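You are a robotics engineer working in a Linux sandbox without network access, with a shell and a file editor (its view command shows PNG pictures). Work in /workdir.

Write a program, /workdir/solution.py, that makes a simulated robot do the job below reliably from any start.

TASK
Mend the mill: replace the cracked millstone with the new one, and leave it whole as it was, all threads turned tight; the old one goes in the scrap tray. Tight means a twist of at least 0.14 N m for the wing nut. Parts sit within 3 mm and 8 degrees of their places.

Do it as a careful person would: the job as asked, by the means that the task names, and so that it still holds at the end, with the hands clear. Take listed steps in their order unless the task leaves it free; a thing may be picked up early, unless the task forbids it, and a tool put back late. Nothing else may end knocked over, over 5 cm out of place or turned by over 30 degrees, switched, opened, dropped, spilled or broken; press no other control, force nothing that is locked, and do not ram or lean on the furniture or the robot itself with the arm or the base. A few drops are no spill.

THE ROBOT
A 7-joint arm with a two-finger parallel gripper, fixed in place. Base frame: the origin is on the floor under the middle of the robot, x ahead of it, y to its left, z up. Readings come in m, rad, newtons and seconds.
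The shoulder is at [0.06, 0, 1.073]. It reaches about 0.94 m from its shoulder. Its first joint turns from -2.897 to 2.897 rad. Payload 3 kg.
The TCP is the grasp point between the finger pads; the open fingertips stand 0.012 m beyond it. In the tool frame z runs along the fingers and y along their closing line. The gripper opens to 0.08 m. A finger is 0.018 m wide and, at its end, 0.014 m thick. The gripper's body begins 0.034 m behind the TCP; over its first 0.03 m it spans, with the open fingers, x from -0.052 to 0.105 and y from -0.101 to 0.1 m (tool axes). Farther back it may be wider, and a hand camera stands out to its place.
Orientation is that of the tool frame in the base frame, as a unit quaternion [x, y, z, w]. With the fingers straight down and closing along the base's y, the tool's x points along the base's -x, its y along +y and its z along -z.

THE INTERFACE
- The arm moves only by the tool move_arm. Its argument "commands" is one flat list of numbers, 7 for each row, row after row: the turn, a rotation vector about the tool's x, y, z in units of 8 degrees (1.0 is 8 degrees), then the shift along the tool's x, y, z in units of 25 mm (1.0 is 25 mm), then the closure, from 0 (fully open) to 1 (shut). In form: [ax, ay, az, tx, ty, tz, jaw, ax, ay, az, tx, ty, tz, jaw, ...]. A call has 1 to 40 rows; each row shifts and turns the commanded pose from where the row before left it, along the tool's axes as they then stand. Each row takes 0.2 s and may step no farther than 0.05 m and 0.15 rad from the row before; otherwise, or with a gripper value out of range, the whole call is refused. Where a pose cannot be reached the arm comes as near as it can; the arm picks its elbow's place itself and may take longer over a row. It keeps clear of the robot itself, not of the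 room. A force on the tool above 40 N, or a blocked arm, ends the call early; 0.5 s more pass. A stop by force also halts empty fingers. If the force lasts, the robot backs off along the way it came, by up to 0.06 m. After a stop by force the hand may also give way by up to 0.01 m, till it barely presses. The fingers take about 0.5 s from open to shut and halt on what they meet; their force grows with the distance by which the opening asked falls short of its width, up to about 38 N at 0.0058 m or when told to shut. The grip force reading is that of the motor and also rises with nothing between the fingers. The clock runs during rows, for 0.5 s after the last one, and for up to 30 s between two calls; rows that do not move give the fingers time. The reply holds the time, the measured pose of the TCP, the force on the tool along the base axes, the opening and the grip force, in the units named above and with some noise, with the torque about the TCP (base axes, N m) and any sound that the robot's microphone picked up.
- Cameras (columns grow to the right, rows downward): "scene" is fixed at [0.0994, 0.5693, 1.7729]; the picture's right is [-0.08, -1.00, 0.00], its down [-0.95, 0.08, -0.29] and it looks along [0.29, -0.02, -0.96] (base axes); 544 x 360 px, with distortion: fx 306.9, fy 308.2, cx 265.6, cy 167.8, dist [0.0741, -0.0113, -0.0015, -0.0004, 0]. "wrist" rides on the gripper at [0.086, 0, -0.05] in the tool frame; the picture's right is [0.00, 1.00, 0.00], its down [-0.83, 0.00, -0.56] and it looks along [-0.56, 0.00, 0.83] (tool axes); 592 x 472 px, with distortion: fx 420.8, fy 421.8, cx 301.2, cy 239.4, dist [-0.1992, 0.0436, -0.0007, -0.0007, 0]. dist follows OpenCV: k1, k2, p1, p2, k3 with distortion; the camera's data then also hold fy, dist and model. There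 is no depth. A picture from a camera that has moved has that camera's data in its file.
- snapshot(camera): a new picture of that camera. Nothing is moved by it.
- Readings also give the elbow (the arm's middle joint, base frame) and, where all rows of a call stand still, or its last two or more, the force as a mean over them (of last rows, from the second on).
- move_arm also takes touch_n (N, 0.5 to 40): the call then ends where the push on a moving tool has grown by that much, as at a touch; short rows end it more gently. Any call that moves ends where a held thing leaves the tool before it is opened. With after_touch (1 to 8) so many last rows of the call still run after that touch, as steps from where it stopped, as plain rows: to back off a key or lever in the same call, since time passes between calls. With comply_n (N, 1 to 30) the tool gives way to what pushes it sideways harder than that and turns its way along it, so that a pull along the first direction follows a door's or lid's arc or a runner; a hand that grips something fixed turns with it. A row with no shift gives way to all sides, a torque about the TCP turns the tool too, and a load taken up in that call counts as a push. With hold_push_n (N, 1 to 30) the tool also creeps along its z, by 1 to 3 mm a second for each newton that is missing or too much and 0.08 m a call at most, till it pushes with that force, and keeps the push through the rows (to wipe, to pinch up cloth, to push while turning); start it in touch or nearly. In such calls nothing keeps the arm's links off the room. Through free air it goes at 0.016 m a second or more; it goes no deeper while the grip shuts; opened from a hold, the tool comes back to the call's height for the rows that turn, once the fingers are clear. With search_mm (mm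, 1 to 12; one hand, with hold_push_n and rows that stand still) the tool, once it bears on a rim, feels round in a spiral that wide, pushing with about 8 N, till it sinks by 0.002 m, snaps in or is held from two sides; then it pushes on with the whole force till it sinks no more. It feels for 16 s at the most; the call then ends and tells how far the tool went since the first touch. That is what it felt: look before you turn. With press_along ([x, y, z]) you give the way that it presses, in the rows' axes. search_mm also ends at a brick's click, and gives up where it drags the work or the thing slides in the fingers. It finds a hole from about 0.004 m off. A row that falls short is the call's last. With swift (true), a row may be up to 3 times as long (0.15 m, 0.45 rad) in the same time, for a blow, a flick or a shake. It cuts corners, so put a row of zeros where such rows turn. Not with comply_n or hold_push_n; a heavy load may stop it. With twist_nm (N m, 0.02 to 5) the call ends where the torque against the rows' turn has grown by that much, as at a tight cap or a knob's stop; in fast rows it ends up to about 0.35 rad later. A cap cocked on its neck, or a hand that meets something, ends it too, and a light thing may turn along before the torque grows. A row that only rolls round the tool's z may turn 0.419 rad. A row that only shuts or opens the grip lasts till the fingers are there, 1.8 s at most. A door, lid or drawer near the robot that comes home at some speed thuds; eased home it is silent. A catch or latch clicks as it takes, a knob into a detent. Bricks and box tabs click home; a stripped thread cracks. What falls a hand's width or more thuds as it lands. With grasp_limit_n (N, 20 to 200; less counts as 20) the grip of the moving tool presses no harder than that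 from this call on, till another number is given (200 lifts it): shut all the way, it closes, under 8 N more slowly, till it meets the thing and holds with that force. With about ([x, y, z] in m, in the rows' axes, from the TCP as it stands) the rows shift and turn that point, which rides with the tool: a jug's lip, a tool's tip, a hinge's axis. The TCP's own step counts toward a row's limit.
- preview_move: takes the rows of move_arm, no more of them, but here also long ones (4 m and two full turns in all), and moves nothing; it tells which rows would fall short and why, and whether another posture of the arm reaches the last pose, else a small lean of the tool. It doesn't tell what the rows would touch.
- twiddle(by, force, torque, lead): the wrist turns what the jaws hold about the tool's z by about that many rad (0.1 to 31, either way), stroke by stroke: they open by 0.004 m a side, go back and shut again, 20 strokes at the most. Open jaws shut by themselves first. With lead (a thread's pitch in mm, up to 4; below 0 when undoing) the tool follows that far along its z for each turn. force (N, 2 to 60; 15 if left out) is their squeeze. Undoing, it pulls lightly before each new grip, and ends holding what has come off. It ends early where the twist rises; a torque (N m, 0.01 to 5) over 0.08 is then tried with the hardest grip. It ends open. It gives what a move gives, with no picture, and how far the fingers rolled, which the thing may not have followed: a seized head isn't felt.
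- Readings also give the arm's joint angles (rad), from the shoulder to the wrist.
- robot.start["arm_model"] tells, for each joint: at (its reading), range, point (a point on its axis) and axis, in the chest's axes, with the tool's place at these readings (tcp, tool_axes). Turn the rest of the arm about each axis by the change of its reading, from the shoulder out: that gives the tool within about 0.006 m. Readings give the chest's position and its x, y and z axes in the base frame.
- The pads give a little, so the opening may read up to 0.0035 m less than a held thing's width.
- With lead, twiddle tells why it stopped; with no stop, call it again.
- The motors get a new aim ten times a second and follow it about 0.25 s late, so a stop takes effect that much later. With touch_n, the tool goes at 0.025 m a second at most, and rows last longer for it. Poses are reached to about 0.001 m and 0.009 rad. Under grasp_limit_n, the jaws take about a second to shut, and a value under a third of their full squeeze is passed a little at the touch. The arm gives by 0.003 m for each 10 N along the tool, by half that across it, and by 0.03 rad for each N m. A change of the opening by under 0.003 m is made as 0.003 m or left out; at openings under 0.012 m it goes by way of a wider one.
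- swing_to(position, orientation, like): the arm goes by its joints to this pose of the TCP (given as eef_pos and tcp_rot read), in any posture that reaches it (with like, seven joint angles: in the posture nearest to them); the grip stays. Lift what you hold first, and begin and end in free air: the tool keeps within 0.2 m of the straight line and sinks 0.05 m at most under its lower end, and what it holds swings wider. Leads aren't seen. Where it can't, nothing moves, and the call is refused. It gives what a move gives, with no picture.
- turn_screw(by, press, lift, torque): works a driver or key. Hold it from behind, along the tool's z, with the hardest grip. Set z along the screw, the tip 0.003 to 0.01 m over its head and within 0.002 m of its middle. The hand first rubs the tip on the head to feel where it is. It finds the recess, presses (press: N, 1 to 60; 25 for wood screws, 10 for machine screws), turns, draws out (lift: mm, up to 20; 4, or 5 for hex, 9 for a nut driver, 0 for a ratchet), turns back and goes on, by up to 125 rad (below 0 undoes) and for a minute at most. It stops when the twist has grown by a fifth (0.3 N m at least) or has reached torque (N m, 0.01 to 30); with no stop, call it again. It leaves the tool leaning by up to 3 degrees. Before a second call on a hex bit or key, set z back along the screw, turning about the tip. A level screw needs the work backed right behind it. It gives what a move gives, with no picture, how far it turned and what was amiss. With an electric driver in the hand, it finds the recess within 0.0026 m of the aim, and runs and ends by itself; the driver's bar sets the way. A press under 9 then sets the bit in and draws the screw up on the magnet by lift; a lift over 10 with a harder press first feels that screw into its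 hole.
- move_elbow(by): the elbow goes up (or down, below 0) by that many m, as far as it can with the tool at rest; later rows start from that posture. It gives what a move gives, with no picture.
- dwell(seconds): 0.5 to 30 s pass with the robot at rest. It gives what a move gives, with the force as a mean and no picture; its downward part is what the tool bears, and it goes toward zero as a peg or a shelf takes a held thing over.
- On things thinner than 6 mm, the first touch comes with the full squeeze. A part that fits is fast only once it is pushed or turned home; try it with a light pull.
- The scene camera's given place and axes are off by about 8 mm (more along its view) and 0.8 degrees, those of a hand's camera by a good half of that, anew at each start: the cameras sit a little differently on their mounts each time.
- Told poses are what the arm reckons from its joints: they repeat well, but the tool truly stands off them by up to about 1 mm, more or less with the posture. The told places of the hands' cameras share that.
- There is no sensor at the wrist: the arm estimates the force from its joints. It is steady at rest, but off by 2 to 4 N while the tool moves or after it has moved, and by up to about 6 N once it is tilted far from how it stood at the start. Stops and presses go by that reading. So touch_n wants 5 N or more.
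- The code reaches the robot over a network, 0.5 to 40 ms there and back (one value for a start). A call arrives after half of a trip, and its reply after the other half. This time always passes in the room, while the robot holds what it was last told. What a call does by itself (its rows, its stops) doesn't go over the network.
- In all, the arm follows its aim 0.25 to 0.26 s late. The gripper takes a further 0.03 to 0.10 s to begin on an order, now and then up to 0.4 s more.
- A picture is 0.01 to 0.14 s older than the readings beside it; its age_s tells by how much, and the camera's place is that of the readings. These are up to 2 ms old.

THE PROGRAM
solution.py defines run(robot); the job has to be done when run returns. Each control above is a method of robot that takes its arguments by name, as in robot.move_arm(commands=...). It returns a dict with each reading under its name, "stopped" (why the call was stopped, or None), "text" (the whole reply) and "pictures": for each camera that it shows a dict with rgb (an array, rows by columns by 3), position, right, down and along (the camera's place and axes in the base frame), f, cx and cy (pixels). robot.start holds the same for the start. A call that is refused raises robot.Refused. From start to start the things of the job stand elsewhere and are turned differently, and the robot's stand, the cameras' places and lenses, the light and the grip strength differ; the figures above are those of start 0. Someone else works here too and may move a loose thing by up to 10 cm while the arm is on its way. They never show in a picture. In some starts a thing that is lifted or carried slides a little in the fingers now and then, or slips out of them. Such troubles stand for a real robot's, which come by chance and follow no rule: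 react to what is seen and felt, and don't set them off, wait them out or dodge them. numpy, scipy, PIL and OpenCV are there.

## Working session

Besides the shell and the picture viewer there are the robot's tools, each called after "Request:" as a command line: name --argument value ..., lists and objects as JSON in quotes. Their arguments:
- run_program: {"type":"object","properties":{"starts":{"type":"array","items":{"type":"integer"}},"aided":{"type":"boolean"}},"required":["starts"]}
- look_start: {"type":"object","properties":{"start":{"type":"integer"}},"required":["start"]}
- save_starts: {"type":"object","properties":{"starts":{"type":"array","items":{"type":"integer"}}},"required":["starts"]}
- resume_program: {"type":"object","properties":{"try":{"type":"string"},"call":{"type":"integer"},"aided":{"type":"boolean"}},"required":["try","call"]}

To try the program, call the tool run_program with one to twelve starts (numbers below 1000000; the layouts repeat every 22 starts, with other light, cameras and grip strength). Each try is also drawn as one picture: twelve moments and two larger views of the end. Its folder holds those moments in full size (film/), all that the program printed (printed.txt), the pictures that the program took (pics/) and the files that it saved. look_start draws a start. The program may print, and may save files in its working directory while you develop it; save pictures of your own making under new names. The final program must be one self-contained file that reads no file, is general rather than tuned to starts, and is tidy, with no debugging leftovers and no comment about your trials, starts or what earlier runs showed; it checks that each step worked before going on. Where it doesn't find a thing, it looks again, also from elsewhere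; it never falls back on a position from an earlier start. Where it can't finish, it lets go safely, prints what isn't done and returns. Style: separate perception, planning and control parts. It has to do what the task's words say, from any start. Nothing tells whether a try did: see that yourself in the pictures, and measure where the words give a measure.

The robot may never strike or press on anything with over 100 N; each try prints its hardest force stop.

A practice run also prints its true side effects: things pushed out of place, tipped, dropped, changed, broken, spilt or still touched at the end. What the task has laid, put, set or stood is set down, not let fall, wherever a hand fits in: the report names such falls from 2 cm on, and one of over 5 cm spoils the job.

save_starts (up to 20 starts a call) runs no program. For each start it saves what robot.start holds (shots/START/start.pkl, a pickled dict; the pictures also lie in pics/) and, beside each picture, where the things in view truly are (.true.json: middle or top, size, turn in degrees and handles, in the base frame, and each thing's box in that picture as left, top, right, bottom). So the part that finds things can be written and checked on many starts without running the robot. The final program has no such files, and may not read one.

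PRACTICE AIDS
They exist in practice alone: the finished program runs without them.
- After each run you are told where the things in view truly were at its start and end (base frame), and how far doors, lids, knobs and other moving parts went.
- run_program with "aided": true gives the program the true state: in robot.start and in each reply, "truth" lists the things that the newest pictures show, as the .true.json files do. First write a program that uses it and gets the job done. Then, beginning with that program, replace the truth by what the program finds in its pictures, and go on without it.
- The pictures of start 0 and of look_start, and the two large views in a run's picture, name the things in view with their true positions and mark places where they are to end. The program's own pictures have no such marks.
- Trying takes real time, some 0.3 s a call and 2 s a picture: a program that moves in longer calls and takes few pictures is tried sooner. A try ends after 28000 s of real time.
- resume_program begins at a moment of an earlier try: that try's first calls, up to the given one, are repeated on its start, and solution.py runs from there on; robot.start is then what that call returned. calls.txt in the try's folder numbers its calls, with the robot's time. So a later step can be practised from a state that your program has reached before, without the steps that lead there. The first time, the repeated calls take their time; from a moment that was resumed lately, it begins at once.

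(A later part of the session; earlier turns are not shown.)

```bash
cd /workdir && cat src/40_kinematics.py src/45_planner.py src/50_arm.py
```

```text
# ---------------------------------------------------------------- planning

class Kinematics:
    """The arm's model; it works on many postures at once."""

    SWIVELS = np.arange(-1.6, 1.7, 0.4)

    def __init__(self, start):
        model = start['arm_model']
        chest = frame(start['chest position'], np.transpose(start['chest axes']))
        self.zero = np.array(model['at'])
        self.low, self.high = np.transpose(model['range'])
        self.low[3:6], self.high[4] = (0.5, -2.1, 0.1), 2.1     # keeps the elbow up and the wrist from flipping
        self.points = carry(chest, model['point'])
        self.axes = (model['axis'] / length(model['axis'])[:, None]) @ chest[:3, :3].T
        self.tool = chest @ frame(model['tcp'], np.transpose(model['tool_axes']))

    def forward(self, joints):
        """Tool poses, and a point on each joint's axis with its direction."""
        pose, step = np.tile(np.eye(4), (2, len(joints), 1, 1))
        points, axes = [], []
        for point, axis, angles in zip(self.points, self.axes, (joints - self.zero).T):
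            points.append(pose[:, :3, :3] @ point + pose[:, :3, 3])
            axes.append(pose[:, :3, :3] @ axis)
            step[:, :3, :3] = turn(np.outer(angles, axis))
            step[:, :3, 3] = point - step[:, :3, :3] @ point
            pose = pose @ step
        return pose @ self.tool, np.stack(points, 1), np.stack(axes, 1)

    def solve(self, poses, joints, rounds):
        """Postures near joints that reach the poses, the third joint held, and their room to the limits."""
        for _ in range(rounds):
            tools, points, axes = self.forward(joints)
            errors = np.hstack([poses[:, :3, 3] - tools[:, :3, 3],
                                0.3 * turn_vector(poses[:, :3, :3] @ tools[:, :3, :3].swapaxes(1, 2))])
            rates = np.concatenate([np.cross(axes, tools[:, None, :3, 3] - points), 0.3 * axes], 2)
            rates[:, 2] = 0
            steps = np.linalg.solve(rates @ rates.swapaxes(1, 2) + 2e-4 * np.eye(7), rates @ errors[..., None])[..., 0]
            joints = joints + steps * 0.4 / np.abs(steps).max(1, keepdims=True).clip(0.4)
        middle = (self.low + self.high) / 2
        joints = middle + wrap(joints - middle)
        room = np.minimum(joints - self.low, self.high - joints).min(1)
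        return joints, np.where(length(errors) < 0.001, room, -1)

    def postures(self, stages):
        """For each series of nearby poses (stage, series), its easiest postures and the strain in them."""
        stages = np.repeat(stages, len(self.SWIVELS), 1)
        swivels = np.resize(self.SWIVELS, stages.shape[1])
        azimuths, across = bearing(stages[0, :, :3, 3]), stages[0, :, :3, 1]
        rolls = azimuths - np.arctan2(across[:, 1], across[:, 0]) + np.pi / 2
        seeds = np.column_stack(np.broadcast_arrays(azimuths - 0.7 * swivels, 0.3, swivels, 1.9, 0, 1, rolls))
        postures, rooms = [], []
        for stage in stages:
            joints, room = self.solve(stage, postures[-1] if postures else seeds, 8 if postures else 16)
            steady = np.abs(joints - postures[-1]).max(1) < 1.5 if postures else True
            postures.append(joints)
            rooms.append(np.where(steady, room, -1))
        room = np.min(rooms, 0)
        strain = np.where(room > 0.03, 0.05 / room.clip(0.03, 0.5) + 0.3 * swivels ** 2, np.inf)
        best = strain.reshape(-1, len(self.SWIVELS)).argmin(1) + np.arange(0, len(strain), len(self.SWIVELS))
        return np.array(postures)[:, best], strain[best]


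def above(pose):
    """The pose from which the hand goes straight down to work at this one."""
    return shifted(pose, UP * np.clip(TABLE + 0.19 - pose[2, 3], 0, 0.08))


def overhead(pose, height=0.25):
    """The pose raised above the mill's top, and drawn in to where the arm reaches at that height."""
    position = pose[:3, 3]
    inward = -heading(bearing(position)) * max(0, apart(position, SHOULDER) - 0.76)
    return shifted(pose, inward + UP * max(0, TABLE + height - position[2]))


def setting_lean(grip):
    """The hand's lean for setting down a part, as upright as the table lets it be; and the tilt that is left."""
    level = np.arctan2(grip[0, 2], -grip[2, 2])
    for tilt in rad([0, 90, -90, 180]):
        wanted = wrap(level + tilt)
        lean = np.clip(wanted, *LEANS)
        if abs(lean - wanted) < rad(22):
            return lean, abs(tilt) + abs(lean - wanted)


class Planner:
    """Chooses grasps, places and postures that the arm reaches with ease and with room around the hand."""

    AMPLE = 0.04

    def __init__(self, start, world):
        self.world, self.arm = world, Kinematics(start)
        self.palm = palm_shape().skin(0.01)
        self.ground = None

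    def clearance(self, joints, opening, bodies):
        """For each posture, the least distance of the hand and the forearm from the bodies."""
        tools, pivots, _ = self.arm.forward(joints)
        skin = np.vstack([self.palm, finger_shape(opening).skin(0.006)])
        points = skin @ tools[:, :3, :3].swapaxes(1, 2) + tools[:, None, :3, 3]
        forearm = np.stack([pivots[:, 4], 0.7 * pivots[:, 4] + 0.3 * pivots[:, 3]])
        room = np.minimum(self.AMPLE, forearm[..., 2].min(0) - TABLE - 0.075)
        for shape, pose in bodies:
            local, corners = carry(invert(pose), points), shape.corners()
            near = np.all((local > corners.min(0) - self.AMPLE) & (local < corners.max(0) + self.AMPLE), -1)
            np.minimum.at(room, np.nonzero(near)[0], shape.distance(local[near]))
            room = np.minimum(room, shape.distance(carry(invert(pose), forearm)).min(0) - 0.08)
        return room

    def costs(self, works, opening, part, on_spindle=False):
        """How awkward it is to handle a part at each of these tool poses; endless where it can't be done."""
        bodies = self.world.bodies(part, *([self.world.mill, *self.world.mounted()] if on_spindle else []))
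        postures, costs = self.arm.postures([[stage(work) for work in works] for stage in (overhead, above, np.array)])
        reached = np.isfinite(costs)
        if reached.any():
            room = np.min([self.clearance(joints[reached], opening, bodies) for joints in postures], 0)
            costs[reached] += np.where(room > 0.001, 0.003 / room.clip(0.001), np.inf)
        return costs

    @staticmethod
    def cheapest(options, costs, what):
        if not np.isfinite(costs).any():
            raise Setback(f'the hand cannot get at {what}')
        return options[int(np.argmin(costs))]

    def grasp(self, part, seat_yaw=None):
        """The best grasp of a part; with seat_yaw it also has to serve for seating it at that yaw."""
        opening = part.grasps[0].opening
        costs = self.costs([part.pose @ grasp.tool for grasp in part.grasps], opening, part,
                           part in self.world.mounted())
        if seat_yaw is not None:
            seat = self.world.on_spindle(part.seat, seat_yaw)
            costs += self.costs([seat @ grasp.tool for grasp in part.grasps], opening, part, True).clip(None, 3)
        return self.cheapest(part.grasps, costs + [grasp.cost for grasp in part.grasps], f'the {part.name}')

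    def viewpoint(self, part):
        """A pose above which the camera has a close view of a part."""
        works = [frame(part.middle + 0.03 * UP, hand(yaw, rad(25))) for yaw in rad(np.arange(0, 360, 20))]
        return self.cheapest(works, self.costs(works, OPEN, part), f'the {part.name}')

    def rescue(self, part):
        """The grasp of a fallen part that lets it be set down most upright."""
        point = carry(part.pose, part.crosswise.tool[:3, 3])
        point[2] = max(point[2], self.world.floor(point, part) + 0.015)
        axis = part.pose[:3, 2]
        yaws = np.arctan2(axis[1], axis[0]) + rad([0, 180])
        if abs(axis[2]) > 0.9:
            yaws = yaw_of(part.pose) + rad([-90, 90] if part is self.world.nut else np.arange(0, 360, 30))
        works = [frame(point, hand(yaw, lean)) for yaw in yaws for lean in np.linspace(*LEANS, 12)]
        tilts = np.array([setting_lean(invert(work) @ part.pose)[1] for work in works])
        work = self.cheapest(works, self.costs(works, part.crosswise.opening, part) + 3 * tilts, f'the {part.name}')
        return part.crosswise._replace(tool=invert(part.pose) @ work)

    def seating(self, part, yaw, leeway):
        """The yaw like this one at which the held part is best seated, if it is to turn by leeway either way."""
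        yaws = yaw + np.arange(0, 2 * np.pi - 1e-6, part.symmetry)
        costs = sum(self.costs([self.world.on_spindle(part.seat, each + offset) @ invert(self.world.grip)
                                for each in yaws], part.grasps[0].opening, part, True) for offset in (-leeway, leeway))
        return self.cheapest(yaws, costs + (yaws != yaw), 'the spindle')

    def parking(self, part, tool, opening):
        """A pose for the held part on bare table, near the mill and well away from all other things."""
        world = self.world
        points, room = self.ground.points[::6, ::6].reshape(-1, 3), self.ground.room[::6, ::6].ravel()
        for thing in world.standing():
            if thing in world.parts and thing not in world.mounted():
                room = np.minimum(room, apart(points, thing.middle) - 0.05)
        merit = 3 * room.clip(None, 0.11) - apart(points, world.mill.position)
        merit -= 10 * (room < 0.06) + 3 * (np.abs(apart(points, SHOULDER) - 0.56) - 0.12).clip(0)
        places, costs, lean = [], [], setting_lean(world.grip)[0]
        for index in np.argsort(-merit)[:8]:
            for angle in rad(np.arange(-180, 180, 30)):
                yaw = yaw_of(tool) + bearing(points[index]) - bearing(tool[:3, 3]) + angle
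                place = frame(axes=hand(yaw, lean)) @ world.grip
                places.append(part.resting(shifted(place, points[index] - carry(place, part.spot)), TABLE))
                costs.append(0.05 * abs(angle) - merit[index])
        costs += self.costs([place @ invert(world.grip) for place in places], opening, part)
        return self.cheapest(places, costs, 'a free place on the table')

    def in_tray(self, part, opening, yaws=rad(np.arange(0, 360, 10))):
        """A pose for the held part in the middle of the tray, tipped so that the palm clears the rim."""
        places = []
        for yaw in yaws:
            place = upright(self.world.tray.position, yaw)
            across = (place @ invert(self.world.grip))[:3, 1]
            places.append(part.resting(turned(place, -rad(10) * across, place[:3, 3]), TABLE + 0.004))
        costs = self.costs([place @ invert(self.world.grip) for place in places], opening, part)
        return self.cheapest(places, costs, 'the scrap tray')

    def route(self, pose, joints, work, later, stride):
        """The way to work: the pose to which the tool rises, then poses and postures at most stride (rad) apart."""
        routes = []
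        for height in (0.25, 0.29, 0.33):
            first, last = overhead(pose, height), overhead(work, height)
            postures, strain = self.arm.postures([[stage] for stage in (last, above(work), work, *later)])
            if not np.isfinite(strain[0]):
                continue
            start, goal = self.arm.solve(first[None], joints[None], 8)[0][0], postures[0, 0]
            stops = np.linspace(start, goal, int(np.abs(goal - start).max() / stride) + 2)
            lifted, room = self.arm.solve(np.array([overhead(tool, height) for tool in self.arm.forward(stops)[0]]), stops, 8)
            stops[1:-1] = np.where(room[:, None] > 0, lifted, stops)[1:-1]
            way = np.vstack([np.linspace(*leg, 6) for leg in zip(stops, stops[1:])])
            poses = [*self.arm.forward(stops)[0][1:-1], last]
            routes.append((self.clearance(way, OPEN, self.world.bodies()).min(), first, list(zip(poses, stops[1:]))))
            if routes[-1][0] > 0.025:
                break
        if not routes:
            raise Setback('the arm does not reach that far')
        return max(routes, key=lambda route: route[0])[1:]

    def sweep(self, centre):
        """Poses from which the hand camera sees the table, outward from the bearing centre."""
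        return [frame(SHOULDER + 0.42 * heading(azimuth) + (TABLE + 0.46) * UP, hand(azimuth + np.pi, rad(4)))
                for azimuth in centre + rad([0, -35, 35, -70, 70])]

    def round_the_mill(self, position):
        """Poses from which views of the mill tell how the camera sits on the hand."""
        return [overhead(frame(position, hand(bearing(position) + rad(yaw), rad(lean))), 0.26)
                for yaw, lean in ((290, 45), (310, 0), (220, 0), (130, 0), (60, 45))]

    def lookouts(self, point):
        """Poses from which to search for something that was last known to be at or over a point."""
        near = [overhead(frame(point, hand(bearing(point) + rad(yaw), rad(20))), 0.3) for yaw in (290, 75)]
        return near + self.sweep(bearing(point))


# ---------------------------------------------------------------- control

class Arm:
    """Moves the tool through poses given in the base frame, and holds the latest readings.

    aim is the pose that the robot was last told to hold; its rows count from there.
    """

    def __init__(self, robot):
        self.robot = robot
        self.opening = OPEN
        self._read(robot.start, tool_pose(robot.start))

    def _read(self, reply, aim):
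        self.pose, self.joints = tool_pose(reply), np.array(reply['joint angles'])
        self.gap, self.twist = reply['finger_gap'], reply['moment'][2]
        self.stopped = reply.get('stopped')
        self.aim = self.pose if self.stopped else aim

    def reckon(self):
        """With nothing pushing on the hand, its pose shows whether the robot has given up the aim."""
        error = pose_error(self.pose, self.aim)
        if length(error[:3]) > 0.0015 or length(error[3:]) > 0.012:
            self.aim = self.pose

    def _rows(self, start, goal, stride, roll):
        """Even steps from one pose to another; roll limits a step that only turns about the tool's z."""
        vector, shift = turn_vector(start[:3, :3].T @ goal[:3, :3]), goal[:3, 3] - start[:3, 3]
        limit = roll if length(vector[:2]) < 1e-6 and length(shift) < 0.001 else min(roll, 0.12)
        count = int(max(length(shift) / stride, length(vector) / limit)) + 1
        return [[*vector / count / rad(8), *shift @ start[:3, :3] @ turn(vector * row / count) / count / 0.025,
                 1 - self.opening / OPEN] for row in range(count)]

    def move(self, *poses, stride=0.025, roll=0.12, **options):
        """Go through the poses; tells whether nothing stopped the tool."""
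        rows = [row for leg in zip([self.aim, *poses], poses) for row in self._rows(*leg, stride, roll)]
        for first in range(0, len(rows), 40):
            self._read(self.robot.move_arm(commands=np.ravel(rows[first:first + 40]).tolist(), **options), poses[-1])
            if self.stopped:
                break
        return not self.stopped

    def grip(self, opening):
        self.opening = opening
        self._read(self.robot.move_arm(commands=[0.0] * 6 + [1 - opening / OPEN]), self.aim)

    def swing(self, pose, posture):
        """Go to a pose by the joints; tells whether the robot found a way."""
        orientation = Rotation.from_matrix(pose[:3, :3]).as_quat().tolist()
        try:
            reply = self.robot.swing_to(position=pose[:3, 3].tolist(), orientation=orientation, like=posture.tolist())
        except self.robot.Refused:
            return False
        self._read(reply, pose)
        return True
```

```bash
cd /workdir && cat src/60_handler.py src/65_nut.py src/70_job.py
```

```text
class Handler:
    """Finds, takes, carries and sets down the parts, and checks each of these as it goes."""

    TOUCH = 10      # N

    def __init__(self, robot):
        self.world = World()
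        self.arm = Arm(robot)
        self.eyes = Eyes(robot, self.world)
        self.planner = Planner(robot.start, self.world)
        self.grasp = None

    def look(self):
        return self.eyes.look(self.arm.gap)

    def check_hold(self):
        part = self.world.held
        if part and (self.arm.gap < 0.002 or 'left the tool' in (self.arm.stopped or '')):
            self.release()
            part.seen = False
            raise Setback(f'the {part.name} slipped out of the fingers')

    def check_arrival(self, pose):
        self.arm.reckon()
        self.check_hold()
        if self.arm.stopped or length(pose[:3, 3] - self.arm.pose[:3, 3]) > 0.008:
            raise Setback(f'the hand did not get where it should: {self.arm.stopped}')

    def move(self, *poses, **options):
        """Move through free air."""
        self.arm.move(*poses, **options)
        self.check_arrival(poses[-1])

    def feel(self, *poses, stride=0.004):
        """Move slowly, and stop at a touch; tells whether the way was free."""
        free = self.arm.move(*poses, stride=stride, roll=0.06, touch_n=self.TOUCH)
        self.check_hold()
        return free

    def swing(self, pose, posture):
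        """Go by the joints to a posture; tells whether the robot found a way."""
        if not self.arm.swing(pose, posture):
            return False
        self.check_arrival(pose)
        return True

    def travel(self, work, later=()):
        """Go over all things to the pose above work, in a posture that also serves the later poses."""
        for stride in (1.0, 0.3):
            first, swings = self.planner.route(self.arm.pose, self.arm.joints, work, later, stride)
            if first[2, 3] > self.arm.pose[2, 3] + 0.005:
                self.move(above(self.arm.pose), first)
            if all(self.swing(*each) for each in swings):
                break
        else:
            raise Setback('the arm finds no way there')
        if self.arm.pose[2, 3] > work[2, 3] + 0.005:
            self.move(above(work))

    def confirm(self, thing, view=None):
        """See that a thing is where it should be, and refine its pose."""
        if not self.eyes.follow(view or self.look(), thing):
            thing.seen = False
            raise Setback(f'the {thing.name} is not where it was')

    def find(self, thing):
        """Search for a thing that has gone missing, from one place after another."""
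        if thing.seen:
            return
        for lookout in self.planner.lookouts(thing.position):
            self.travel(lookout)
            if self.eyes.search(self.look(), thing):
                return
        raise Setback(f'the {thing.name} is nowhere to be seen')

    def reach(self, part, grasp):
        """Bring the open fingers around a part."""
        self.grasp = grasp
        self.travel(part.pose @ grasp.tool)
        self.arm.grip(grasp.opening)
        self.confirm(part)
        self.move(above(part.pose @ grasp.tool))
        self.feel(part.pose @ grasp.tool)
        self.confirm(part)
        self.feel(part.pose @ grasp.tool)
        if length((part.pose @ grasp.tool - self.arm.pose)[:3, 3]) > 0.002:
            raise Setback(f'something keeps the fingers off the {part.name}')

    def close(self, part):
        """Shut the fingers on a part, which they centre between them."""
        self.arm.grip(0)
        if abs(self.arm.gap - self.grasp.width) > 0.005:
            self.arm.grip(self.grasp.opening)
            part.seen = False
            raise Setback(f'the fingers missed the {part.name}')
        self.world.held, self.world.grip = part, invert(self.arm.pose) @ part.pose
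        self.world.grip[1, 3] = invert(self.grasp.tool)[1, 3]

    def holding(self, pose):
        """The tool's pose that brings the held part to this one."""
        return pose @ invert(self.world.grip)

    def release(self, opening=None):
        part, self.world.held = self.world.held, None
        part.pose = self.arm.pose @ self.world.grip
        self.arm.grip(opening or self.grasp.opening)

    def draw_off(self, part):
        """If the held part is on the spindle, level it and lift it clear."""
        for _ in range(6):
            pose = self.arm.pose @ self.world.grip
            height, yaw = pose[2, 3] - self.world.mill.position[2], yaw_of(pose)
            if apart(pose[:3, 3], self.world.mill.position) > 0.008 or height > SPINDLE_TIP + 0.006:
                return
            self.feel(*[self.holding(self.world.on_spindle(each, yaw)) for each in (height, SPINDLE_TIP + 0.008)])
        raise Setback(f'the {part.name} sticks on the spindle')

    def stand_up(self, part):
        """Take a fallen part and set it down on a free place, as upright as one move can bring it."""
        self.travel(self.planner.viewpoint(part))
        if not self.eyes.pick_out([self.look()], part):
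            part.seen = False
            raise Setback(f'the {part.name} is not where it was')
        if part.fallen:
            self.grasp = self.planner.rescue(part)
            self.travel(part.pose @ self.grasp.tool)
            self.arm.grip(self.grasp.opening)
            for _ in range(2):
                self.feel(part.pose @ self.grasp.tool)
            self.close(part)
            self.park()

    def take(self, part, seat_yaw=None):
        """Get a part into the hand and free of the mill, wherever it is."""
        self.find(part)
        for _ in range(4):
            if part.fallen:
                self.stand_up(part)
        if part.fallen:
            raise Setback(f'the {part.name} does not stay upright')
        self.reach(part, self.planner.grasp(part, seat_yaw))
        self.close(part)
        self.draw_off(part)

    def lower(self, part, place, opening=None):
        """Set the held part down at a place below the hand, let go, and see where it has come to rest."""
        self.move(above(self.holding(place)))
        for _ in range(3):
            if self.feel(self.holding(shifted(place, -0.002 * UP))):
                break
        if self.arm.pose[2, 3] > self.holding(place)[2, 3] + 0.025:
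            self.planner.ground.block(place[:3, 3])
            raise Setback(f'the {part.name} meets something above its place')
        self.release(opening)
        self.move(above(self.arm.pose))
        part.pose = upright([*part.position[:2], self.world.floor(part.position, part)], yaw_of(part.pose))
        part.seen = tilt_of(place) < rad(45) and self.eyes.follow(self.look(), part)
        self.find(part)

    def park(self):
        """Set what the hand holds down on a free place of the table."""
        part = self.world.held
        self.draw_off(part)
        place = self.planner.parking(part, self.arm.pose, self.grasp.opening)
        work, middle = self.holding(place), carry(place, part.spot)
        self.travel(work)
        view = self.look()
        if not self.eyes.is_bare(view, [*middle[:2], TABLE]):
            self.planner.ground.block(middle)
            raise Setback('something lies on the place that was free')
        self.eyes.measure_grip(view, self.grasp)
        self.lower(part, part.resting(work @ self.world.grip, TABLE))

    def thread(self, part, height, yaws):
        """Lower the held part down the spindle to a height.

        Where it lands on the tip, try a little to the side; where it rides on its key, try the next yaw.
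        """
        world = self.world
        self.find(world.mill)
        works = [self.holding(world.on_spindle(height, yaw)) for yaw in yaws]
        self.travel(works[0], works[1:])
        view = self.look()
        seen = self.eyes.measure_grip(view, self.grasp)
        self.confirm(world.mill, view)
        yaws = itertools.cycle(yaws)
        yaw, aside = next(yaws), np.zeros(3)
        for attempt in range(12):
            slip = pose_error(world.grip, invert(self.grasp.tool))
            if not seen or length(slip[:3]) > 0.008 or abs(slip[4]) > rad(10):
                break
            now = world.height(part)
            if now < height + 0.002:
                return
            start = min(max(now + 0.003, height + 0.009), SPINDLE_TIP + 0.004)
            if attempt and now > SPINDLE_TIP - 0.005:
                self.feel(shifted(self.arm.aim, (start - now) * UP))
                aside = (0.0008 + 0.0001 * attempt) * heading(2.4 * attempt)
            elif now < height + 0.008:
                self.feel(self.holding(world.on_spindle(start, yaw)))
                yaw = next(yaws)
            for level in (start, start, height - 0.001):
                self.feel(shifted(self.holding(world.on_spindle(level, yaw)), aside))
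            seen = self.eyes.measure_grip(self.look(), self.grasp)
        raise Setback(f'the {part.name} did not go down the spindle')


class Wrench:
    """Turns the wing nut on the spindle by half-turn strokes of the wrist."""

    TIGHT = 0.6     # N m; well over what the task asks and the reading's noise
    STUCK = 1.3     # N m; more would drag the mill round

    def __init__(self, handler):
        self.handler, self.arm, self.world = handler, handler.arm, handler.world
        self.nut = handler.world.nut
        self.height, self.twists = None, []

    def angle(self, yaw):
        """A yaw of the hand, counted from the middle of the wrist's range."""
        return wrap(yaw - bearing(self.world.mill.position) - rad(228))

    def tool(self, height, angle):
        return self.world.on_spindle(height, angle - self.angle(0)) @ self.nut.grasps[0].tool

    def reach(self):
        nut = self.nut
        self.handler.reach(nut, min(nut.grasps, key=lambda grasp: abs(self.angle(yaw_of(nut.pose @ grasp.tool)))))
        self.height = self.world.height(nut)

    def stroke(self, end, step, limit):
        """Grip the nut and turn it along its thread, step by step, till the hand is at the angle end.

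        It stops short, and tells so, where the nut resists with more than limit (N m).
        """
        start = self.angle(yaw_of(self.arm.aim))
        self.handler.move(self.tool(self.height, start))
        self.twists.append(self.arm.twist)
        self.arm.grip(0)
        if abs(self.arm.gap - self.handler.grasp.width) > 0.005:
            self.give_up('the fingers missed the wing nut')
        angles = np.linspace(start, end, int(abs(end - start) / step) + 2)
        for before, angle in zip(angles, angles[1:]):
            self.height = max(self.height + (angle - before) * PITCH / (2 * np.pi), self.nut.seat)
            if not self.arm.move(self.tool(self.height, angle), roll=0.25) or self.arm.gap < 0.002:
                self.give_up('the fingers lost the wing nut')
            self.nut.pose = self.arm.pose @ invert(self.handler.grasp.tool)
            if np.sign(start - end) * (self.arm.twist - np.median(self.twists)) > limit:
                self.arm.grip(self.handler.grasp.opening)
                return False
            self.twists.append(self.arm.twist)
        return True

    def give_up(self, reason):
        self.arm.grip(self.handler.grasp.opening)
        self.nut.seen = False
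        raise Setback(reason)

    def wind_back(self, end):
        """Open the fingers and turn the empty hand back to the angle end."""
        self.arm.grip(self.handler.grasp.opening)
        angles = np.linspace(self.angle(yaw_of(self.arm.aim)), end, 3)
        self.handler.move(*[self.tool(self.height, angle) for angle in angles], roll=0.3)

    def is_loose(self):
        """Whether the gripped nut follows a light pull."""
        aim, start = self.arm.aim, self.arm.pose
        self.arm.move(shifted(aim, 0.004 * UP), stride=0.002)
        rise = self.arm.pose[2, 3] - start[2, 3]
        self.arm.move(aim, stride=0.002)
        return rise > 0.0025

    def undo(self):
        """Unscrew the nut; it ends in the hand."""
        self.reach()
        for _ in range(24):
            if not self.stroke(np.pi / 2, rad(45), self.STUCK):
                raise Setback('the wing nut does not turn')
            if self.height > THREAD_TOP - 0.002 and self.is_loose():
                self.handler.close(self.nut)
                return
            self.wind_back(-np.pi / 2)
        raise Setback('the wing nut does not come off')

    def start(self):
        """Set the held nut on the thread and let go of it."""
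        yaw = yaw_of(self.tool(0, np.pi / 2) @ self.world.grip)
        self.handler.thread(self.nut, THREAD_TOP, [yaw])
        self.handler.release()
        self.height = THREAD_TOP

    def tighten(self):
        """Screw the nut down till it resists; the fingers are around it and end open."""
        for _ in range(24):
            if not self.stroke(-np.pi / 2, rad(11), self.TIGHT):
                return
            self.wind_back(np.pi / 2)
        raise Setback('the wing nut turns on without getting tight')


# ---------------------------------------------------------------- the job

class Job:
    """The steps of the repair; each can start over from whatever state a setback has left."""

    ATTEMPTS = 6

    def __init__(self, robot):
        self.handler = Handler(robot)
        self.wrench = Wrench(self.handler)
        self.world, self.eyes, self.planner = self.handler.world, self.handler.eyes, self.handler.planner

    def steps(self):
        world = self.world
        return [('find the mill, the new stone and the tray', self.survey),
                ('take off the wing nut', lambda: self.take_off(world.nut)),
                ('take off the crank', lambda: self.take_off(world.crank)),
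                ('take off the runner', lambda: self.take_off(world.runner)),
                ('put the cracked stone in the scrap tray', self.scrap),
                ('fit the new stone', lambda: self.fit(world.new, [0, -20, 20])),
                ('fit the runner', lambda: self.fit(world.runner, [0])),
                ('fit the crank', lambda: self.fit(world.crank, [0, 3, -3])),
                ('screw the wing nut tight', self.screw_on),
                ('draw the hand back', self.draw_back)]

    def view_from(self, pose):
        self.handler.travel(pose)
        return self.handler.look()

    def survey(self):
        world, whole, views = self.world, self.world.whole_mill(), []
        for thing in world.standing():
            thing.seen = False
        for pose in self.planner.sweep(self.eyes.scene_bearing()):
            views.append(self.view_from(pose))
            if len(views) >= 3 and self.eyes.pick_out(views, whole):
                break
        else:
            raise Setback('the mill is nowhere to be seen')
        self.eyes.calibrate([self.view_from(pose) for pose in self.planner.round_the_mill(whole.position)], whole)
        self.planner.ground = Ground(views, world.bodies())
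        fitting, world.leaflet.pose = self.planner.ground.notch(world.leaflet.shape.corners()[:, 0].max())
        world.leaflet.seen = fitting > 0.6
        for thing in (world.tray, world.new):
            if not self.eyes.pick_out(views, thing):
                thing.pose = shifted(world.mill.pose, -0.15 * heading(bearing(world.mill.position)))
                self.handler.find(thing)

    def take_off(self, part):
        self.handler.find(part)
        if part in self.world.mounted():
            if part is self.world.nut:
                self.wrench.undo()
            else:
                self.handler.take(part)
            self.handler.park()

    def scrap(self):
        world, handler, opening = self.world, self.handler, 0.068
        handler.find(world.old)
        if world.scrapped():
            return
        handler.take(world.old)
        handler.find(world.tray)
        handler.travel(handler.holding(self.planner.in_tray(world.old, opening)))
        view = handler.look()
        self.eyes.measure_grip(view, handler.grasp)
        handler.confirm(world.tray, view)
        yaw = yaw_of(world.old.pose)
        handler.lower(world.old, self.planner.in_tray(world.old, opening, [yaw]), opening)
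        if not world.scrapped():
            raise Setback('the cracked stone is not in the tray')

    def fit(self, part, offsets):
        """Seat a part in line with the mill, trying these offsets (degrees) in turn till its key takes."""
        world, handler = self.world, self.handler
        yaw = yaw_of(world.mill.pose)
        if part is world.crank:
            yaw += wrap(yaw_of(world.runner.pose) - yaw, world.runner.symmetry)
        handler.take(part, None if part is world.new else yaw)
        yaws = self.planner.seating(part, yaw, rad(max(offsets))) + rad(offsets)
        handler.thread(part, part.seat, yaws)
        if part is world.crank:
            handler.feel(handler.holding(world.on_spindle(part.seat, yaw + CRANK_LEAD)))
        handler.release()
        handler.move(above(handler.arm.pose))
        handler.confirm(part)
        if world.height(part) > part.seat + 0.0045:
            raise Setback(f'the {part.name} is not on its seat')

    def screw_on(self):
        world, handler, nut = self.world, self.handler, self.world.nut
        handler.find(nut)
        if nut in world.mounted():
            self.wrench.reach()
        else:
            handler.take(nut)
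            self.wrench.start()
        self.wrench.tighten()
        handler.move(above(handler.arm.pose))
        handler.confirm(nut)
        if world.height(nut) > nut.seat + 0.002:
            raise Setback('the wing nut is not down on the crank')

    def draw_back(self):
        self.handler.travel(self.planner.sweep(self.eyes.scene_bearing())[0])

    def attempt(self, name, step):
        """Carry out a step, starting over after each setback; tells whether it worked."""
        for _ in range(self.ATTEMPTS):
            try:
                if self.world.held:
                    self.handler.park()
                step()
                return True
            except (Setback, self.handler.arm.robot.Refused) as setback:
                print(f'{name}: {setback}')
        return False


def run(robot):
    job = Job(robot)
    steps = job.steps()
    for number, (name, step) in enumerate(steps):
        if not job.attempt(name, step):
            job.attempt(*steps[-1])
            print('Not done:', '; '.join(name for name, _ in steps[number:]))
            return
    print('The mill is mended.')
```

```bash
cd /workdir && cat dev/shim.py dev/build.sh dev/resume.py dev/ctx.sh dev/dv.py dev/u2.py; ls runs | tail -20
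```

```text
# ================= dev shim
import pickle, time, builtins, traceback
_log = open('log.txt', 'w')
def L(*a):
    print(*a, file=_log); _log.flush()
def mm(v): return '[' + ' '.join('%.1f' % x for x in np.ravel(v) * 1000) + ']'
def dg(v): return '[' + ' '.join('%.1f' % x for x in np.degrees(np.ravel(v))) + ']'
_print = builtins.print
def print(*a, **k):
    _print(*a, **k)
    if 'file' not in k: _print('#####', *a, file=_log)
class Spy:
    def __init__(s, robot):
        s.r = robot; s.start = robot.start; s.Refused = robot.Refused; s.n = 0; s.calls = 0; s.truth = None; s.t = 0; s.job = None
    def __getattr__(s, name):
        f = getattr(s.r, name)
        def call(**k):
            try: r = f(**k)
            except s.Refused as e:
                L('   refused', name, e, np.round(k.get('like', []), 2)); raise
            s.calls += 1
            if name == 'snapshot':
                d = dict(r['pictures'][k['camera']]); s.truth = d['truth'] = r.get('truth'); d['gap'] = s.job.handler.arm.gap
                d['corr'] = s.job.eyes.mount.correction; d['told'] = s.job.eyes.mount.told; d['chroma'] = s.job.eyes.table_chroma
                w = s.job.world; d['world'] = {t.name: (t.pose, t.seen) for t in (w.mill, w.tray, w.leaflet, *w.parts)}; d['held'] = w.held and w.held.name; d['grip'] = w.grip
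                d['rgb'] = cv2.imencode('.png', d['rgb'])[1]
                pickle.dump(d, open('%03d.pkl' % s.n, 'wb')); L('c%d pic %03d' % (s.calls, s.n)); s.n += 1
            else:
                s.t = r['time_s']; o = {a: b for a, b in k.items() if a not in ('commands', 'position', 'orientation', 'like')}
                L('c%d t%.1f %s%s%s p%s g%.1f F%s Mz%.2f %s %s %s' % (s.calls, s.t, name[:5], len(k.get('commands', [])) // 7 or '', o or '', mm(r['eef_pos']), r['finger_gap'] * 1e3,
                  np.round(r['wrist_force']).astype(int).tolist(), r['moment'][2], np.round(r['joint angles'], 2).tolist() if name == 'swing_to' else 'q3 %.2f q7 %.2f' % (r['joint angles'][2], r['joint angles'][6]), r['stopped'] or '', r.get('heard') or ''))
            return r
        return call
_NAMES = {'mill': 'seed mill foot', 'new stone': 'new millstone', 'cracked stone': 'cracked millstone', 'runner': 'runner stone', 'crank': 'mill crank', 'wing nut': 'wing nut', 'scrap tray': 'scrap tray'}
_MID = {'mill': [0, 0, .075], 'new stone': [0, 0, .01], 'cracked stone': [0, 0, .01], 'runner': [0, 0, .014], 'crank': [.0415, 0, .024], 'wing nut': [0, 0, .0122], 'scrap tray': [0, 0, .004]}
_run = run
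RESUME = None
def EXPERIMENT(job): pass
def run(robot):
    spy = Spy(robot)
    if RESUME:
        spy.start = dict(spy.start); spy.start['pictures'] = {c: robot.snapshot(camera=c)['pictures'][c] for c in ('wrist', 'scene')}
    acc = Eyes.accept
    def accept(self, thing, seen):
        ok = acc(self, thing, seen); tr = ''
        for x in (spy.truth or []):
            if x['name'] == _NAMES.get(thing.name):
                c = x.get('centre', x.get('top')); tr = 'ERR %s yaw %s truetilt %s' % (mm(carry(seen.pose, _MID[thing.name]) - c), dg(wrap(yaw_of(seen.pose) - rad(x['yaw']), thing.symmetry)), x.get('tilt'))
        g = ''
        if thing is self.world.held:
            e = pose_error(invert(spy.job.handler.arm.pose) @ seen.pose, invert(spy.job.handler.grasp.tool)); g = 'slip %s %s' % (mm(e[:3]), dg(e[3:]))
        L('      SEE %s q%.2f %s yaw%s tilt%s %s %s %s' % (thing.name, seen.quality, mm(seen.pose[:3, 3]), dg(yaw_of(seen.pose)), dg(tilt_of(seen.pose)), tr, g, '' if ok else 'REJECTED'))
        return ok
    Eyes.accept = accept
    att = Job.attempt
    def attempt(self, name, step):
        L('=====', name); return att(self, name, step)
    Job.attempt = attempt
    ini = Job.__init__
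    def init(self, r):
        spy.job = self; ini(self, r)
    Job.__init__ = init
    if RESUME:
        stp = Job.steps
        def steps(self):
            import base64, zlib
            d = pickle.loads(zlib.decompress(base64.b64decode(RESUME))); w = self.world
            self.eyes.mount.told = d['told']; self.eyes.mount.correction = d['corr']; self.eyes.table_chroma = d['chroma']
            for t in (w.mill, w.tray, w.leaflet, *w.parts):
                t.pose, t.seen = d['world'][t.name]
                if t.name in d['lost']: t.seen = False
            g = self.planner.ground = Ground([], []); g.room = d['room']
            self.handler.arm.opening = min(OPEN, self.handler.arm.gap)
            return EXPERIMENT(self) or stp(self)[d['step']:]
        Job.steps = steps
    try:
        _run(spy)
    except Exception:
        L(traceback.format_exc()); raise
cd /workdir; cat src/*.py > solution.py; [ "$1" = final ] || cat dev/shim.py >> solution.py; python -m pyflakes solution.py 2>/dev/null; python -c "import ast;ast.parse(open('solution.py').read())"; wc -l solution.py
# usage: resume.py run_folder pic step [lost names...]  -> appends the state to solution.py
exec(open('/workdir/dev/dv.py').read())
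import base64,zlib
r='/workdir/runs/'+sys.argv[1];v=pic(r+'/%03d.pkl'%int(sys.argv[2]));d=v.d
vs=[pic(r+'/%03d.pkl'%i) for i in range(3)]
for x in vs:x.mount=v.mount
w=pic(r+'/008.pkl').world;w.tray.seen=w.new.seen=w.leaflet.seen=False
st=dict(told=d['told'],corr=d['corr'],chroma=d['chroma'],world=d['world'],room=Ground(vs,w.bodies()).room,step=int(sys.argv[3]),lost=sys.argv[4:])
open('/workdir/solution.py','a').write('\nRESUME = %r\n'%base64.b64encode(zlib.compress(pickle.dumps(st))))
# ctx.sh run before after [max]: context of setbacks, without swings
grep -v " swing " /workdir/runs/$1/log.txt | sed "s/{'touch_n': 10}/T/; s/stopped in row/STOP/; s/the force on the tool changed.*//" | grep -B$2 -A$3 -m${4:-9} "#####" | cut -c1-170
import pickle,glob,sys,time,os
_src=''.join(open(f).read() for f in sorted(glob.glob('/workdir/src/*.py')))
exec(compile(_src,'src','exec'))
np.set_printoptions(precision=4,suppress=True,linewidth=170)
def truth(d,name):
    t=d['truth']
    if isinstance(t,dict):t=t['things']
    for x in t:
        if x['name']==name and 'centre' in x:return x
def mount_of(s):
    st=pickle.load(open(f'/workdir/shots/{s}/start.pkl','rb'));p=st['pictures']['wrist']
    tool=frame(st['eef_pos'],Rotation.from_quat(st['tcp_rot']).as_matrix())
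    m=Mount(invert(tool)@camera_pose(p));m.chroma=commonest_chroma(p['rgb']);return m
def load(f,m):
    d=pickle.load(open(f,'rb'));v=View(d,m,m.chroma,d['gap']);v.d=d;v.name=f[-28:];return v
def overlay(v,bodies,scale=2,crop=None,gam=0.8,text=''):
    im=(255*(v.d['rgb'][:,:,::-1]/255.)**gam).astype(np.uint8)
    P=[]
    for i,(sh,T) in enumerate(bodies):
        m=v.edges(sh,T,bodies[i+1:]);P.append(v.project(carry(T,m[:,:3])))
    x0=y0=0;sx=scale
    if crop:
        A=np.vstack(P) if sum(map(len,P)) else np.array([[0,0],[592,472.]]);c=(A.max(0)+A.min(0))/2;h=max((A.max(0)-A.min(0)).max()/2+12,20);sx=crop/2/h;x0,y0=c-h
        im=cv2.warpAffine(im,np.array([[sx,0,-sx*x0],[0,sx,-sx*y0]]),(crop,crop),flags=cv2.INTER_CUBIC)
    else:im=cv2.warpAffine(im,np.array([[sx,0,0],[0,sx,0.]]),(int(592*sx),int(472*sx)),flags=cv2.INTER_CUBIC)
    for k,p in enumerate(P):
        for x,y in p:cv2.circle(im,(int((x-x0)*sx*8),int((y-y0)*sx*8)),10,[(255,0,255),(0,255,0),(255,0,0),(0,0,255)][k%4],-1,cv2.LINE_AA,3)
    cv2.putText(im,getattr(v,'name','')+' '+text,(3,14),0,0.45,(0,255,255),1)
    return im
def sheet(ims,cols,out='/workdir/dev/a.png'):
    ims=list(ims)
    while len(ims)%cols:ims.append(np.zeros_like(ims[0]))
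    cv2.imwrite(out,np.vstack([np.hstack(ims[i:i+cols]) for i in range(0,len(ims),cols)]))
def fitdims(make,dims,obs,free=None,spread=[.01]*3+[.1]*3,reaches=(6,5,4,3,3,2,2,2),sig=0.003,mounts=()):
    """obs: list of [views, pose, others(, spread)]; joint GN on dims + poses"""
    dims=dict(dims);free=free or list(dims);nd=len(free);d0=np.array([dims[k] for k in free]);g=[o[1] for o in obs]
    for reach in reaches:
        sh=make(**dims);N=nd+6*len(obs)+6*len(mounts);H=np.zeros((N,N));b=np.zeros(N)
        H[:nd,:nd]=np.eye(nd)/sig**2;b[:nd]=(d0-[dims[k] for k in free])/sig**2
        for j,mm in enumerate(mounts):
            ms=nd+6*len(obs)+6*j+np.arange(6);pr=1/np.square([.005]*3+[.01]*3);H[ms,ms]+=pr;b[ms]-=pr*pose_error(mm.correction,np.eye(4))
        alts=[make(**{**dims,k:dims[k]+2e-6}) for k in free]
        for i,o in enumerate(obs):
            sl=np.r_[np.arange(nd),nd+6*i+np.arange(6)];pr=1/np.square(o[3] if len(o)>3 else spread)
            H[sl[nd:],sl[nd:]]+=pr;b[sl[nd:]]-=pr*pose_error(o[1],g[i])
            for v in o[0]:
                T=o[1];pts,off,slo,st=match_edges(v,sh,T,reach,o[2]);eye=carry(invert(T),v.eye)
                if len(pts)==0:continue
                loc=carry(invert(T),pts);J=[]
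                from scipy.spatial import cKDTree
                for al in alts:
                    E=al.edges(eye)[:,:3];dd,ix=cKDTree(E).query(loc);dv=(E[ix]-loc)/2e-6;dv[dd>2e-5]=0
                    J.append((dv@T[:3,:3].T*slo).sum(1))
                J=J+[slo,np.cross(pts-T[:3,3],slo)];s2=sl
                if v.mount in mounts:
                    ax=v.told[:3,:3];J+=[-slo@ax,-np.cross(pts-v.eye,slo)@ax];s2=np.r_[sl,nd+6*len(obs)+6*list(mounts).index(v.mount)+np.arange(6)]
                J=np.column_stack(J);W=J.T*edge_weights(off,st,reach)*2/reach**2
                H[np.ix_(s2,s2)]+=W@J;b[s2]+=W@off
        x=np.linalg.solve(H,b)
        for k,dx in zip(free,x):dims[k]+=dx
        for i,o in enumerate(obs):o[1]=nudged(o[1],x[nd+6*i:nd+6*i+6])
        for j,mm in enumerate(mounts):mm.correction=nudged(mm.correction,x[nd+6*len(obs)+6*j:][:6])
    sd=np.sqrt(np.diag(np.linalg.inv(H)))
    print(' '.join(f'{k}={dims[k]:.5f}({sd[i]*1e3:.2f})' for i,k in enumerate(free)))
    return dims
import json
def tr(s,name):
    fs=glob.glob(f'/workdir/shots/{s}/pics/*.true.json')+glob.glob(f'/workdir/shots/{(s+22)%44}/pics/*.true.json')
    for f in fs:
        for x in json.load(open(f))['things']:
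            if x['name']==name:x.setdefault('centre',x.get('top'));return x
    return dict(centre=[0,0,0],yaw=0)
def pic(f):
    """a picture logged by the shim, with its world"""
    d=pickle.load(open(f,'rb'));d['rgb']=cv2.imdecode(d['rgb'],1);m=Mount(d['told']);m.correction=d['corr']
    d['chroma']=commonest_chroma(d['rgb']) if d['chroma'] is None else d['chroma'];v=View(d,m,d['chroma'],d['gap']);v.d=d;v.name=f[-22:]
    w=World()
    for t in (w.mill,w.tray,w.leaflet,*w.parts):
        t.pose,t.seen=d['world'][t.name]
        if t.name==d['held']:w.held=t
    w.grip=d['grip'];v.world=w;return v
def eyes_of(v):
    e=Eyes.__new__(Eyes);e.world=v.world;e.mount=v.mount;e.table_chroma=v.d['chroma'];return e
def start_of(s):return pickle.load(open(f'/workdir/shots/{s}/start.pkl','rb'))
exec(open('/workdir/dev/dv.py').read())
ims=[]
for f in sys.argv[1:]:
    v=pic(f);ims.append(overlay(v,[],scale=1))
sheet(ims,min(3,len(ims)))
018_start9
019_start9
020_start0
020_start9
021_start0
022_start0
022_start1
022_start2
022_start3
023_start1
024_start9
025_start0
026_start0
027_start1
027_start2
027_start3
027_start4
027_start5
027_start6
028_start5
```

Request:
run_program --starts '[2,4,5,6]' --aided true

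```text
start 2: the program ran to its end; ended at 721 s after 600 calls; force stops 0; side effects: none; picture: runs/029_start2/film.png
truly, at the start (base frame, m): seed mill foot middle [0.691, -0.045, 0.815], turned -23.0 degrees; new millstone middle [0.6, 0.109, 0.75], turned 90.0 degrees; runner stone middle [0.691, -0.045, 0.856], turned -23.0 degrees; mill crank middle [0.73, -0.061, 0.887], turned -23.0 degrees; wing nut middle [0.691, -0.045, 0.888], turned -23.0 degrees; cracked millstone middle [0.691, -0.045, 0.832], turned -23.0 degrees; scrap tray top [0.67, -0.34, 0.744], turned -90.0 degrees
truly, at the end (base frame, m): seed mill foot middle [0.69, -0.045, 0.815], turned -23.0 degrees; new millstone middle [0.69, -0.044, 0.832], turned 37.0 degrees; runner stone middle [0.689, -0.045, 0.856], turned -22.0 degrees; mill crank middle [0.727, -0.063, 0.887], turned -26.0 degrees; wing nut middle [0.69, -0.045, 0.888], turned 133.0 degrees; cracked millstone middle [0.669, -0.34, 0.754], turned -44.0 degrees; scrap tray top [0.67, -0.34, 0.744], turned -90.0 degrees
fit the new stone: the new stone is not where it was
The mill is mended.

start 4: the program ran to its end; ended at 543 s after 357 calls; force stops 0; side effects: none; picture: runs/029_start4/film.png
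truly, at the start (base frame, m): seed mill foot middle [0.454, 0.696, 0.815], turned -26.0 degrees; new millstone middle [0.52, 0.505, 0.75], turned -23.0 degrees; runner stone middle [0.454, 0.696, 0.856], turned -26.0 degrees; mill crank middle [0.491, 0.678, 0.887], turned -26.0 degrees; wing nut middle [0.454, 0.696, 0.888], turned -26.0 degrees; cracked millstone middle [0.454, 0.696, 0.832], turned -26.0 degrees; scrap tray top [0.749, 0.34, 0.744], turned -45.0 degrees
truly, at the end (base frame, m): seed mill foot middle [0.454, 0.696, 0.815], turned -26.0 degrees; new millstone middle [0.426, 0.392, 0.75], turned -36.0 degrees; runner stone middle [0.21, 0.462, 0.754], turned -13.0 degrees; mill crank middle [0.256, 0.648, 0.764], turned 24.0 degrees; wing nut middle [0.354, 0.534, 0.752], turned -3.0 degrees; cracked millstone middle [0.749, 0.34, 0.754], turned 71.0 degrees; scrap tray top [0.749, 0.34, 0.744], turned -45.0 degrees
take off the crank: something keeps the fingers off the crank
fit the new stone: the arm does not reach that far
fit the new stone: the arm does not reach that far
fit the new stone: the arm does not reach that far
fit the new stone: the arm does not reach that far
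fit the new stone: the arm does not reach that far
fit the new stone: the arm does not reach that far
Not done: fit the new stone; fit the runner; fit the crank; screw the wing nut tight; draw the hand back

start 5: the program ran to its end; ended at 777 s after 649 calls; force stops 0; side effects: none; picture: runs/029_start5/film.png
truly, at the start (base frame, m): seed mill foot middle [0.741, 0.37, 0.815], turned -78.0 degrees; new millstone middle [0.555, 0.643, 0.75], turned 118.0 degrees; runner stone middle [0.741, 0.37, 0.856], turned -78.0 degrees; mill crank middle [0.75, 0.329, 0.887], turned -78.0 degrees; wing nut middle [0.741, 0.37, 0.888], turned -78.0 degrees; cracked millstone middle [0.741, 0.37, 0.832], turned -78.0 degrees; scrap tray top [0.67, 0.16, 0.744], turned -90.0 degrees; scrap tray middle [0.67, 0.16, 0.752], turned -90.0 degrees
truly, at the end (base frame, m): seed mill foot middle [0.742, 0.371, 0.815], turned -78.0 degrees; new millstone middle [0.742, 0.372, 0.832], turned 102.0 degrees; runner stone middle [0.742, 0.372, 0.856], turned -75.0 degrees; mill crank middle [0.748, 0.331, 0.887], turned -81.0 degrees; wing nut middle [0.742, 0.371, 0.888], turned -15.0 degrees; cracked millstone middle [0.668, 0.161, 0.754], turned 138.0 degrees; scrap tray top [0.67, 0.16, 0.744], turned -90.0 degrees
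The mill is mended.

start 6: the program ran to its end; ended at 796 s after 639 calls; force stops 0; side effects: none; picture: runs/029_start6/film.png
truly, at the start (base frame, m): seed mill foot middle [0.765, 0.05, 0.815], turned -89.0 degrees; new millstone middle [0.564, 0.172, 0.75], turned -165.0 degrees; runner stone middle [0.765, 0.05, 0.856], turned -89.0 degrees; mill crank middle [0.766, 0.008, 0.887], turned -89.0 degrees; wing nut middle [0.765, 0.05, 0.888], turned -89.0 degrees; cracked millstone middle [0.765, 0.05, 0.832], turned -89.0 degrees; scrap tray top [0.67, -0.19, 0.744], turned -90.0 degrees
truly, at the end (base frame, m): seed mill foot middle [0.764, 0.049, 0.815], turned -89.0 degrees; new millstone middle [0.764, 0.049, 0.832], turned -150.0 degrees; runner stone middle [0.765, 0.05, 0.856], turned -87.0 degrees; mill crank middle [0.762, 0.008, 0.887], turned -94.0 degrees; wing nut middle [0.764, 0.049, 0.888], turned -40.0 degrees; cracked millstone middle [0.671, -0.191, 0.754], turned 151.0 degrees; scrap tray top [0.67, -0.19, 0.744], turned -90.0 degrees
fit the new stone: the new stone did not go down the spindle
fit the new stone: the new stone slipped out of the fingers
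The mill is mended.
```

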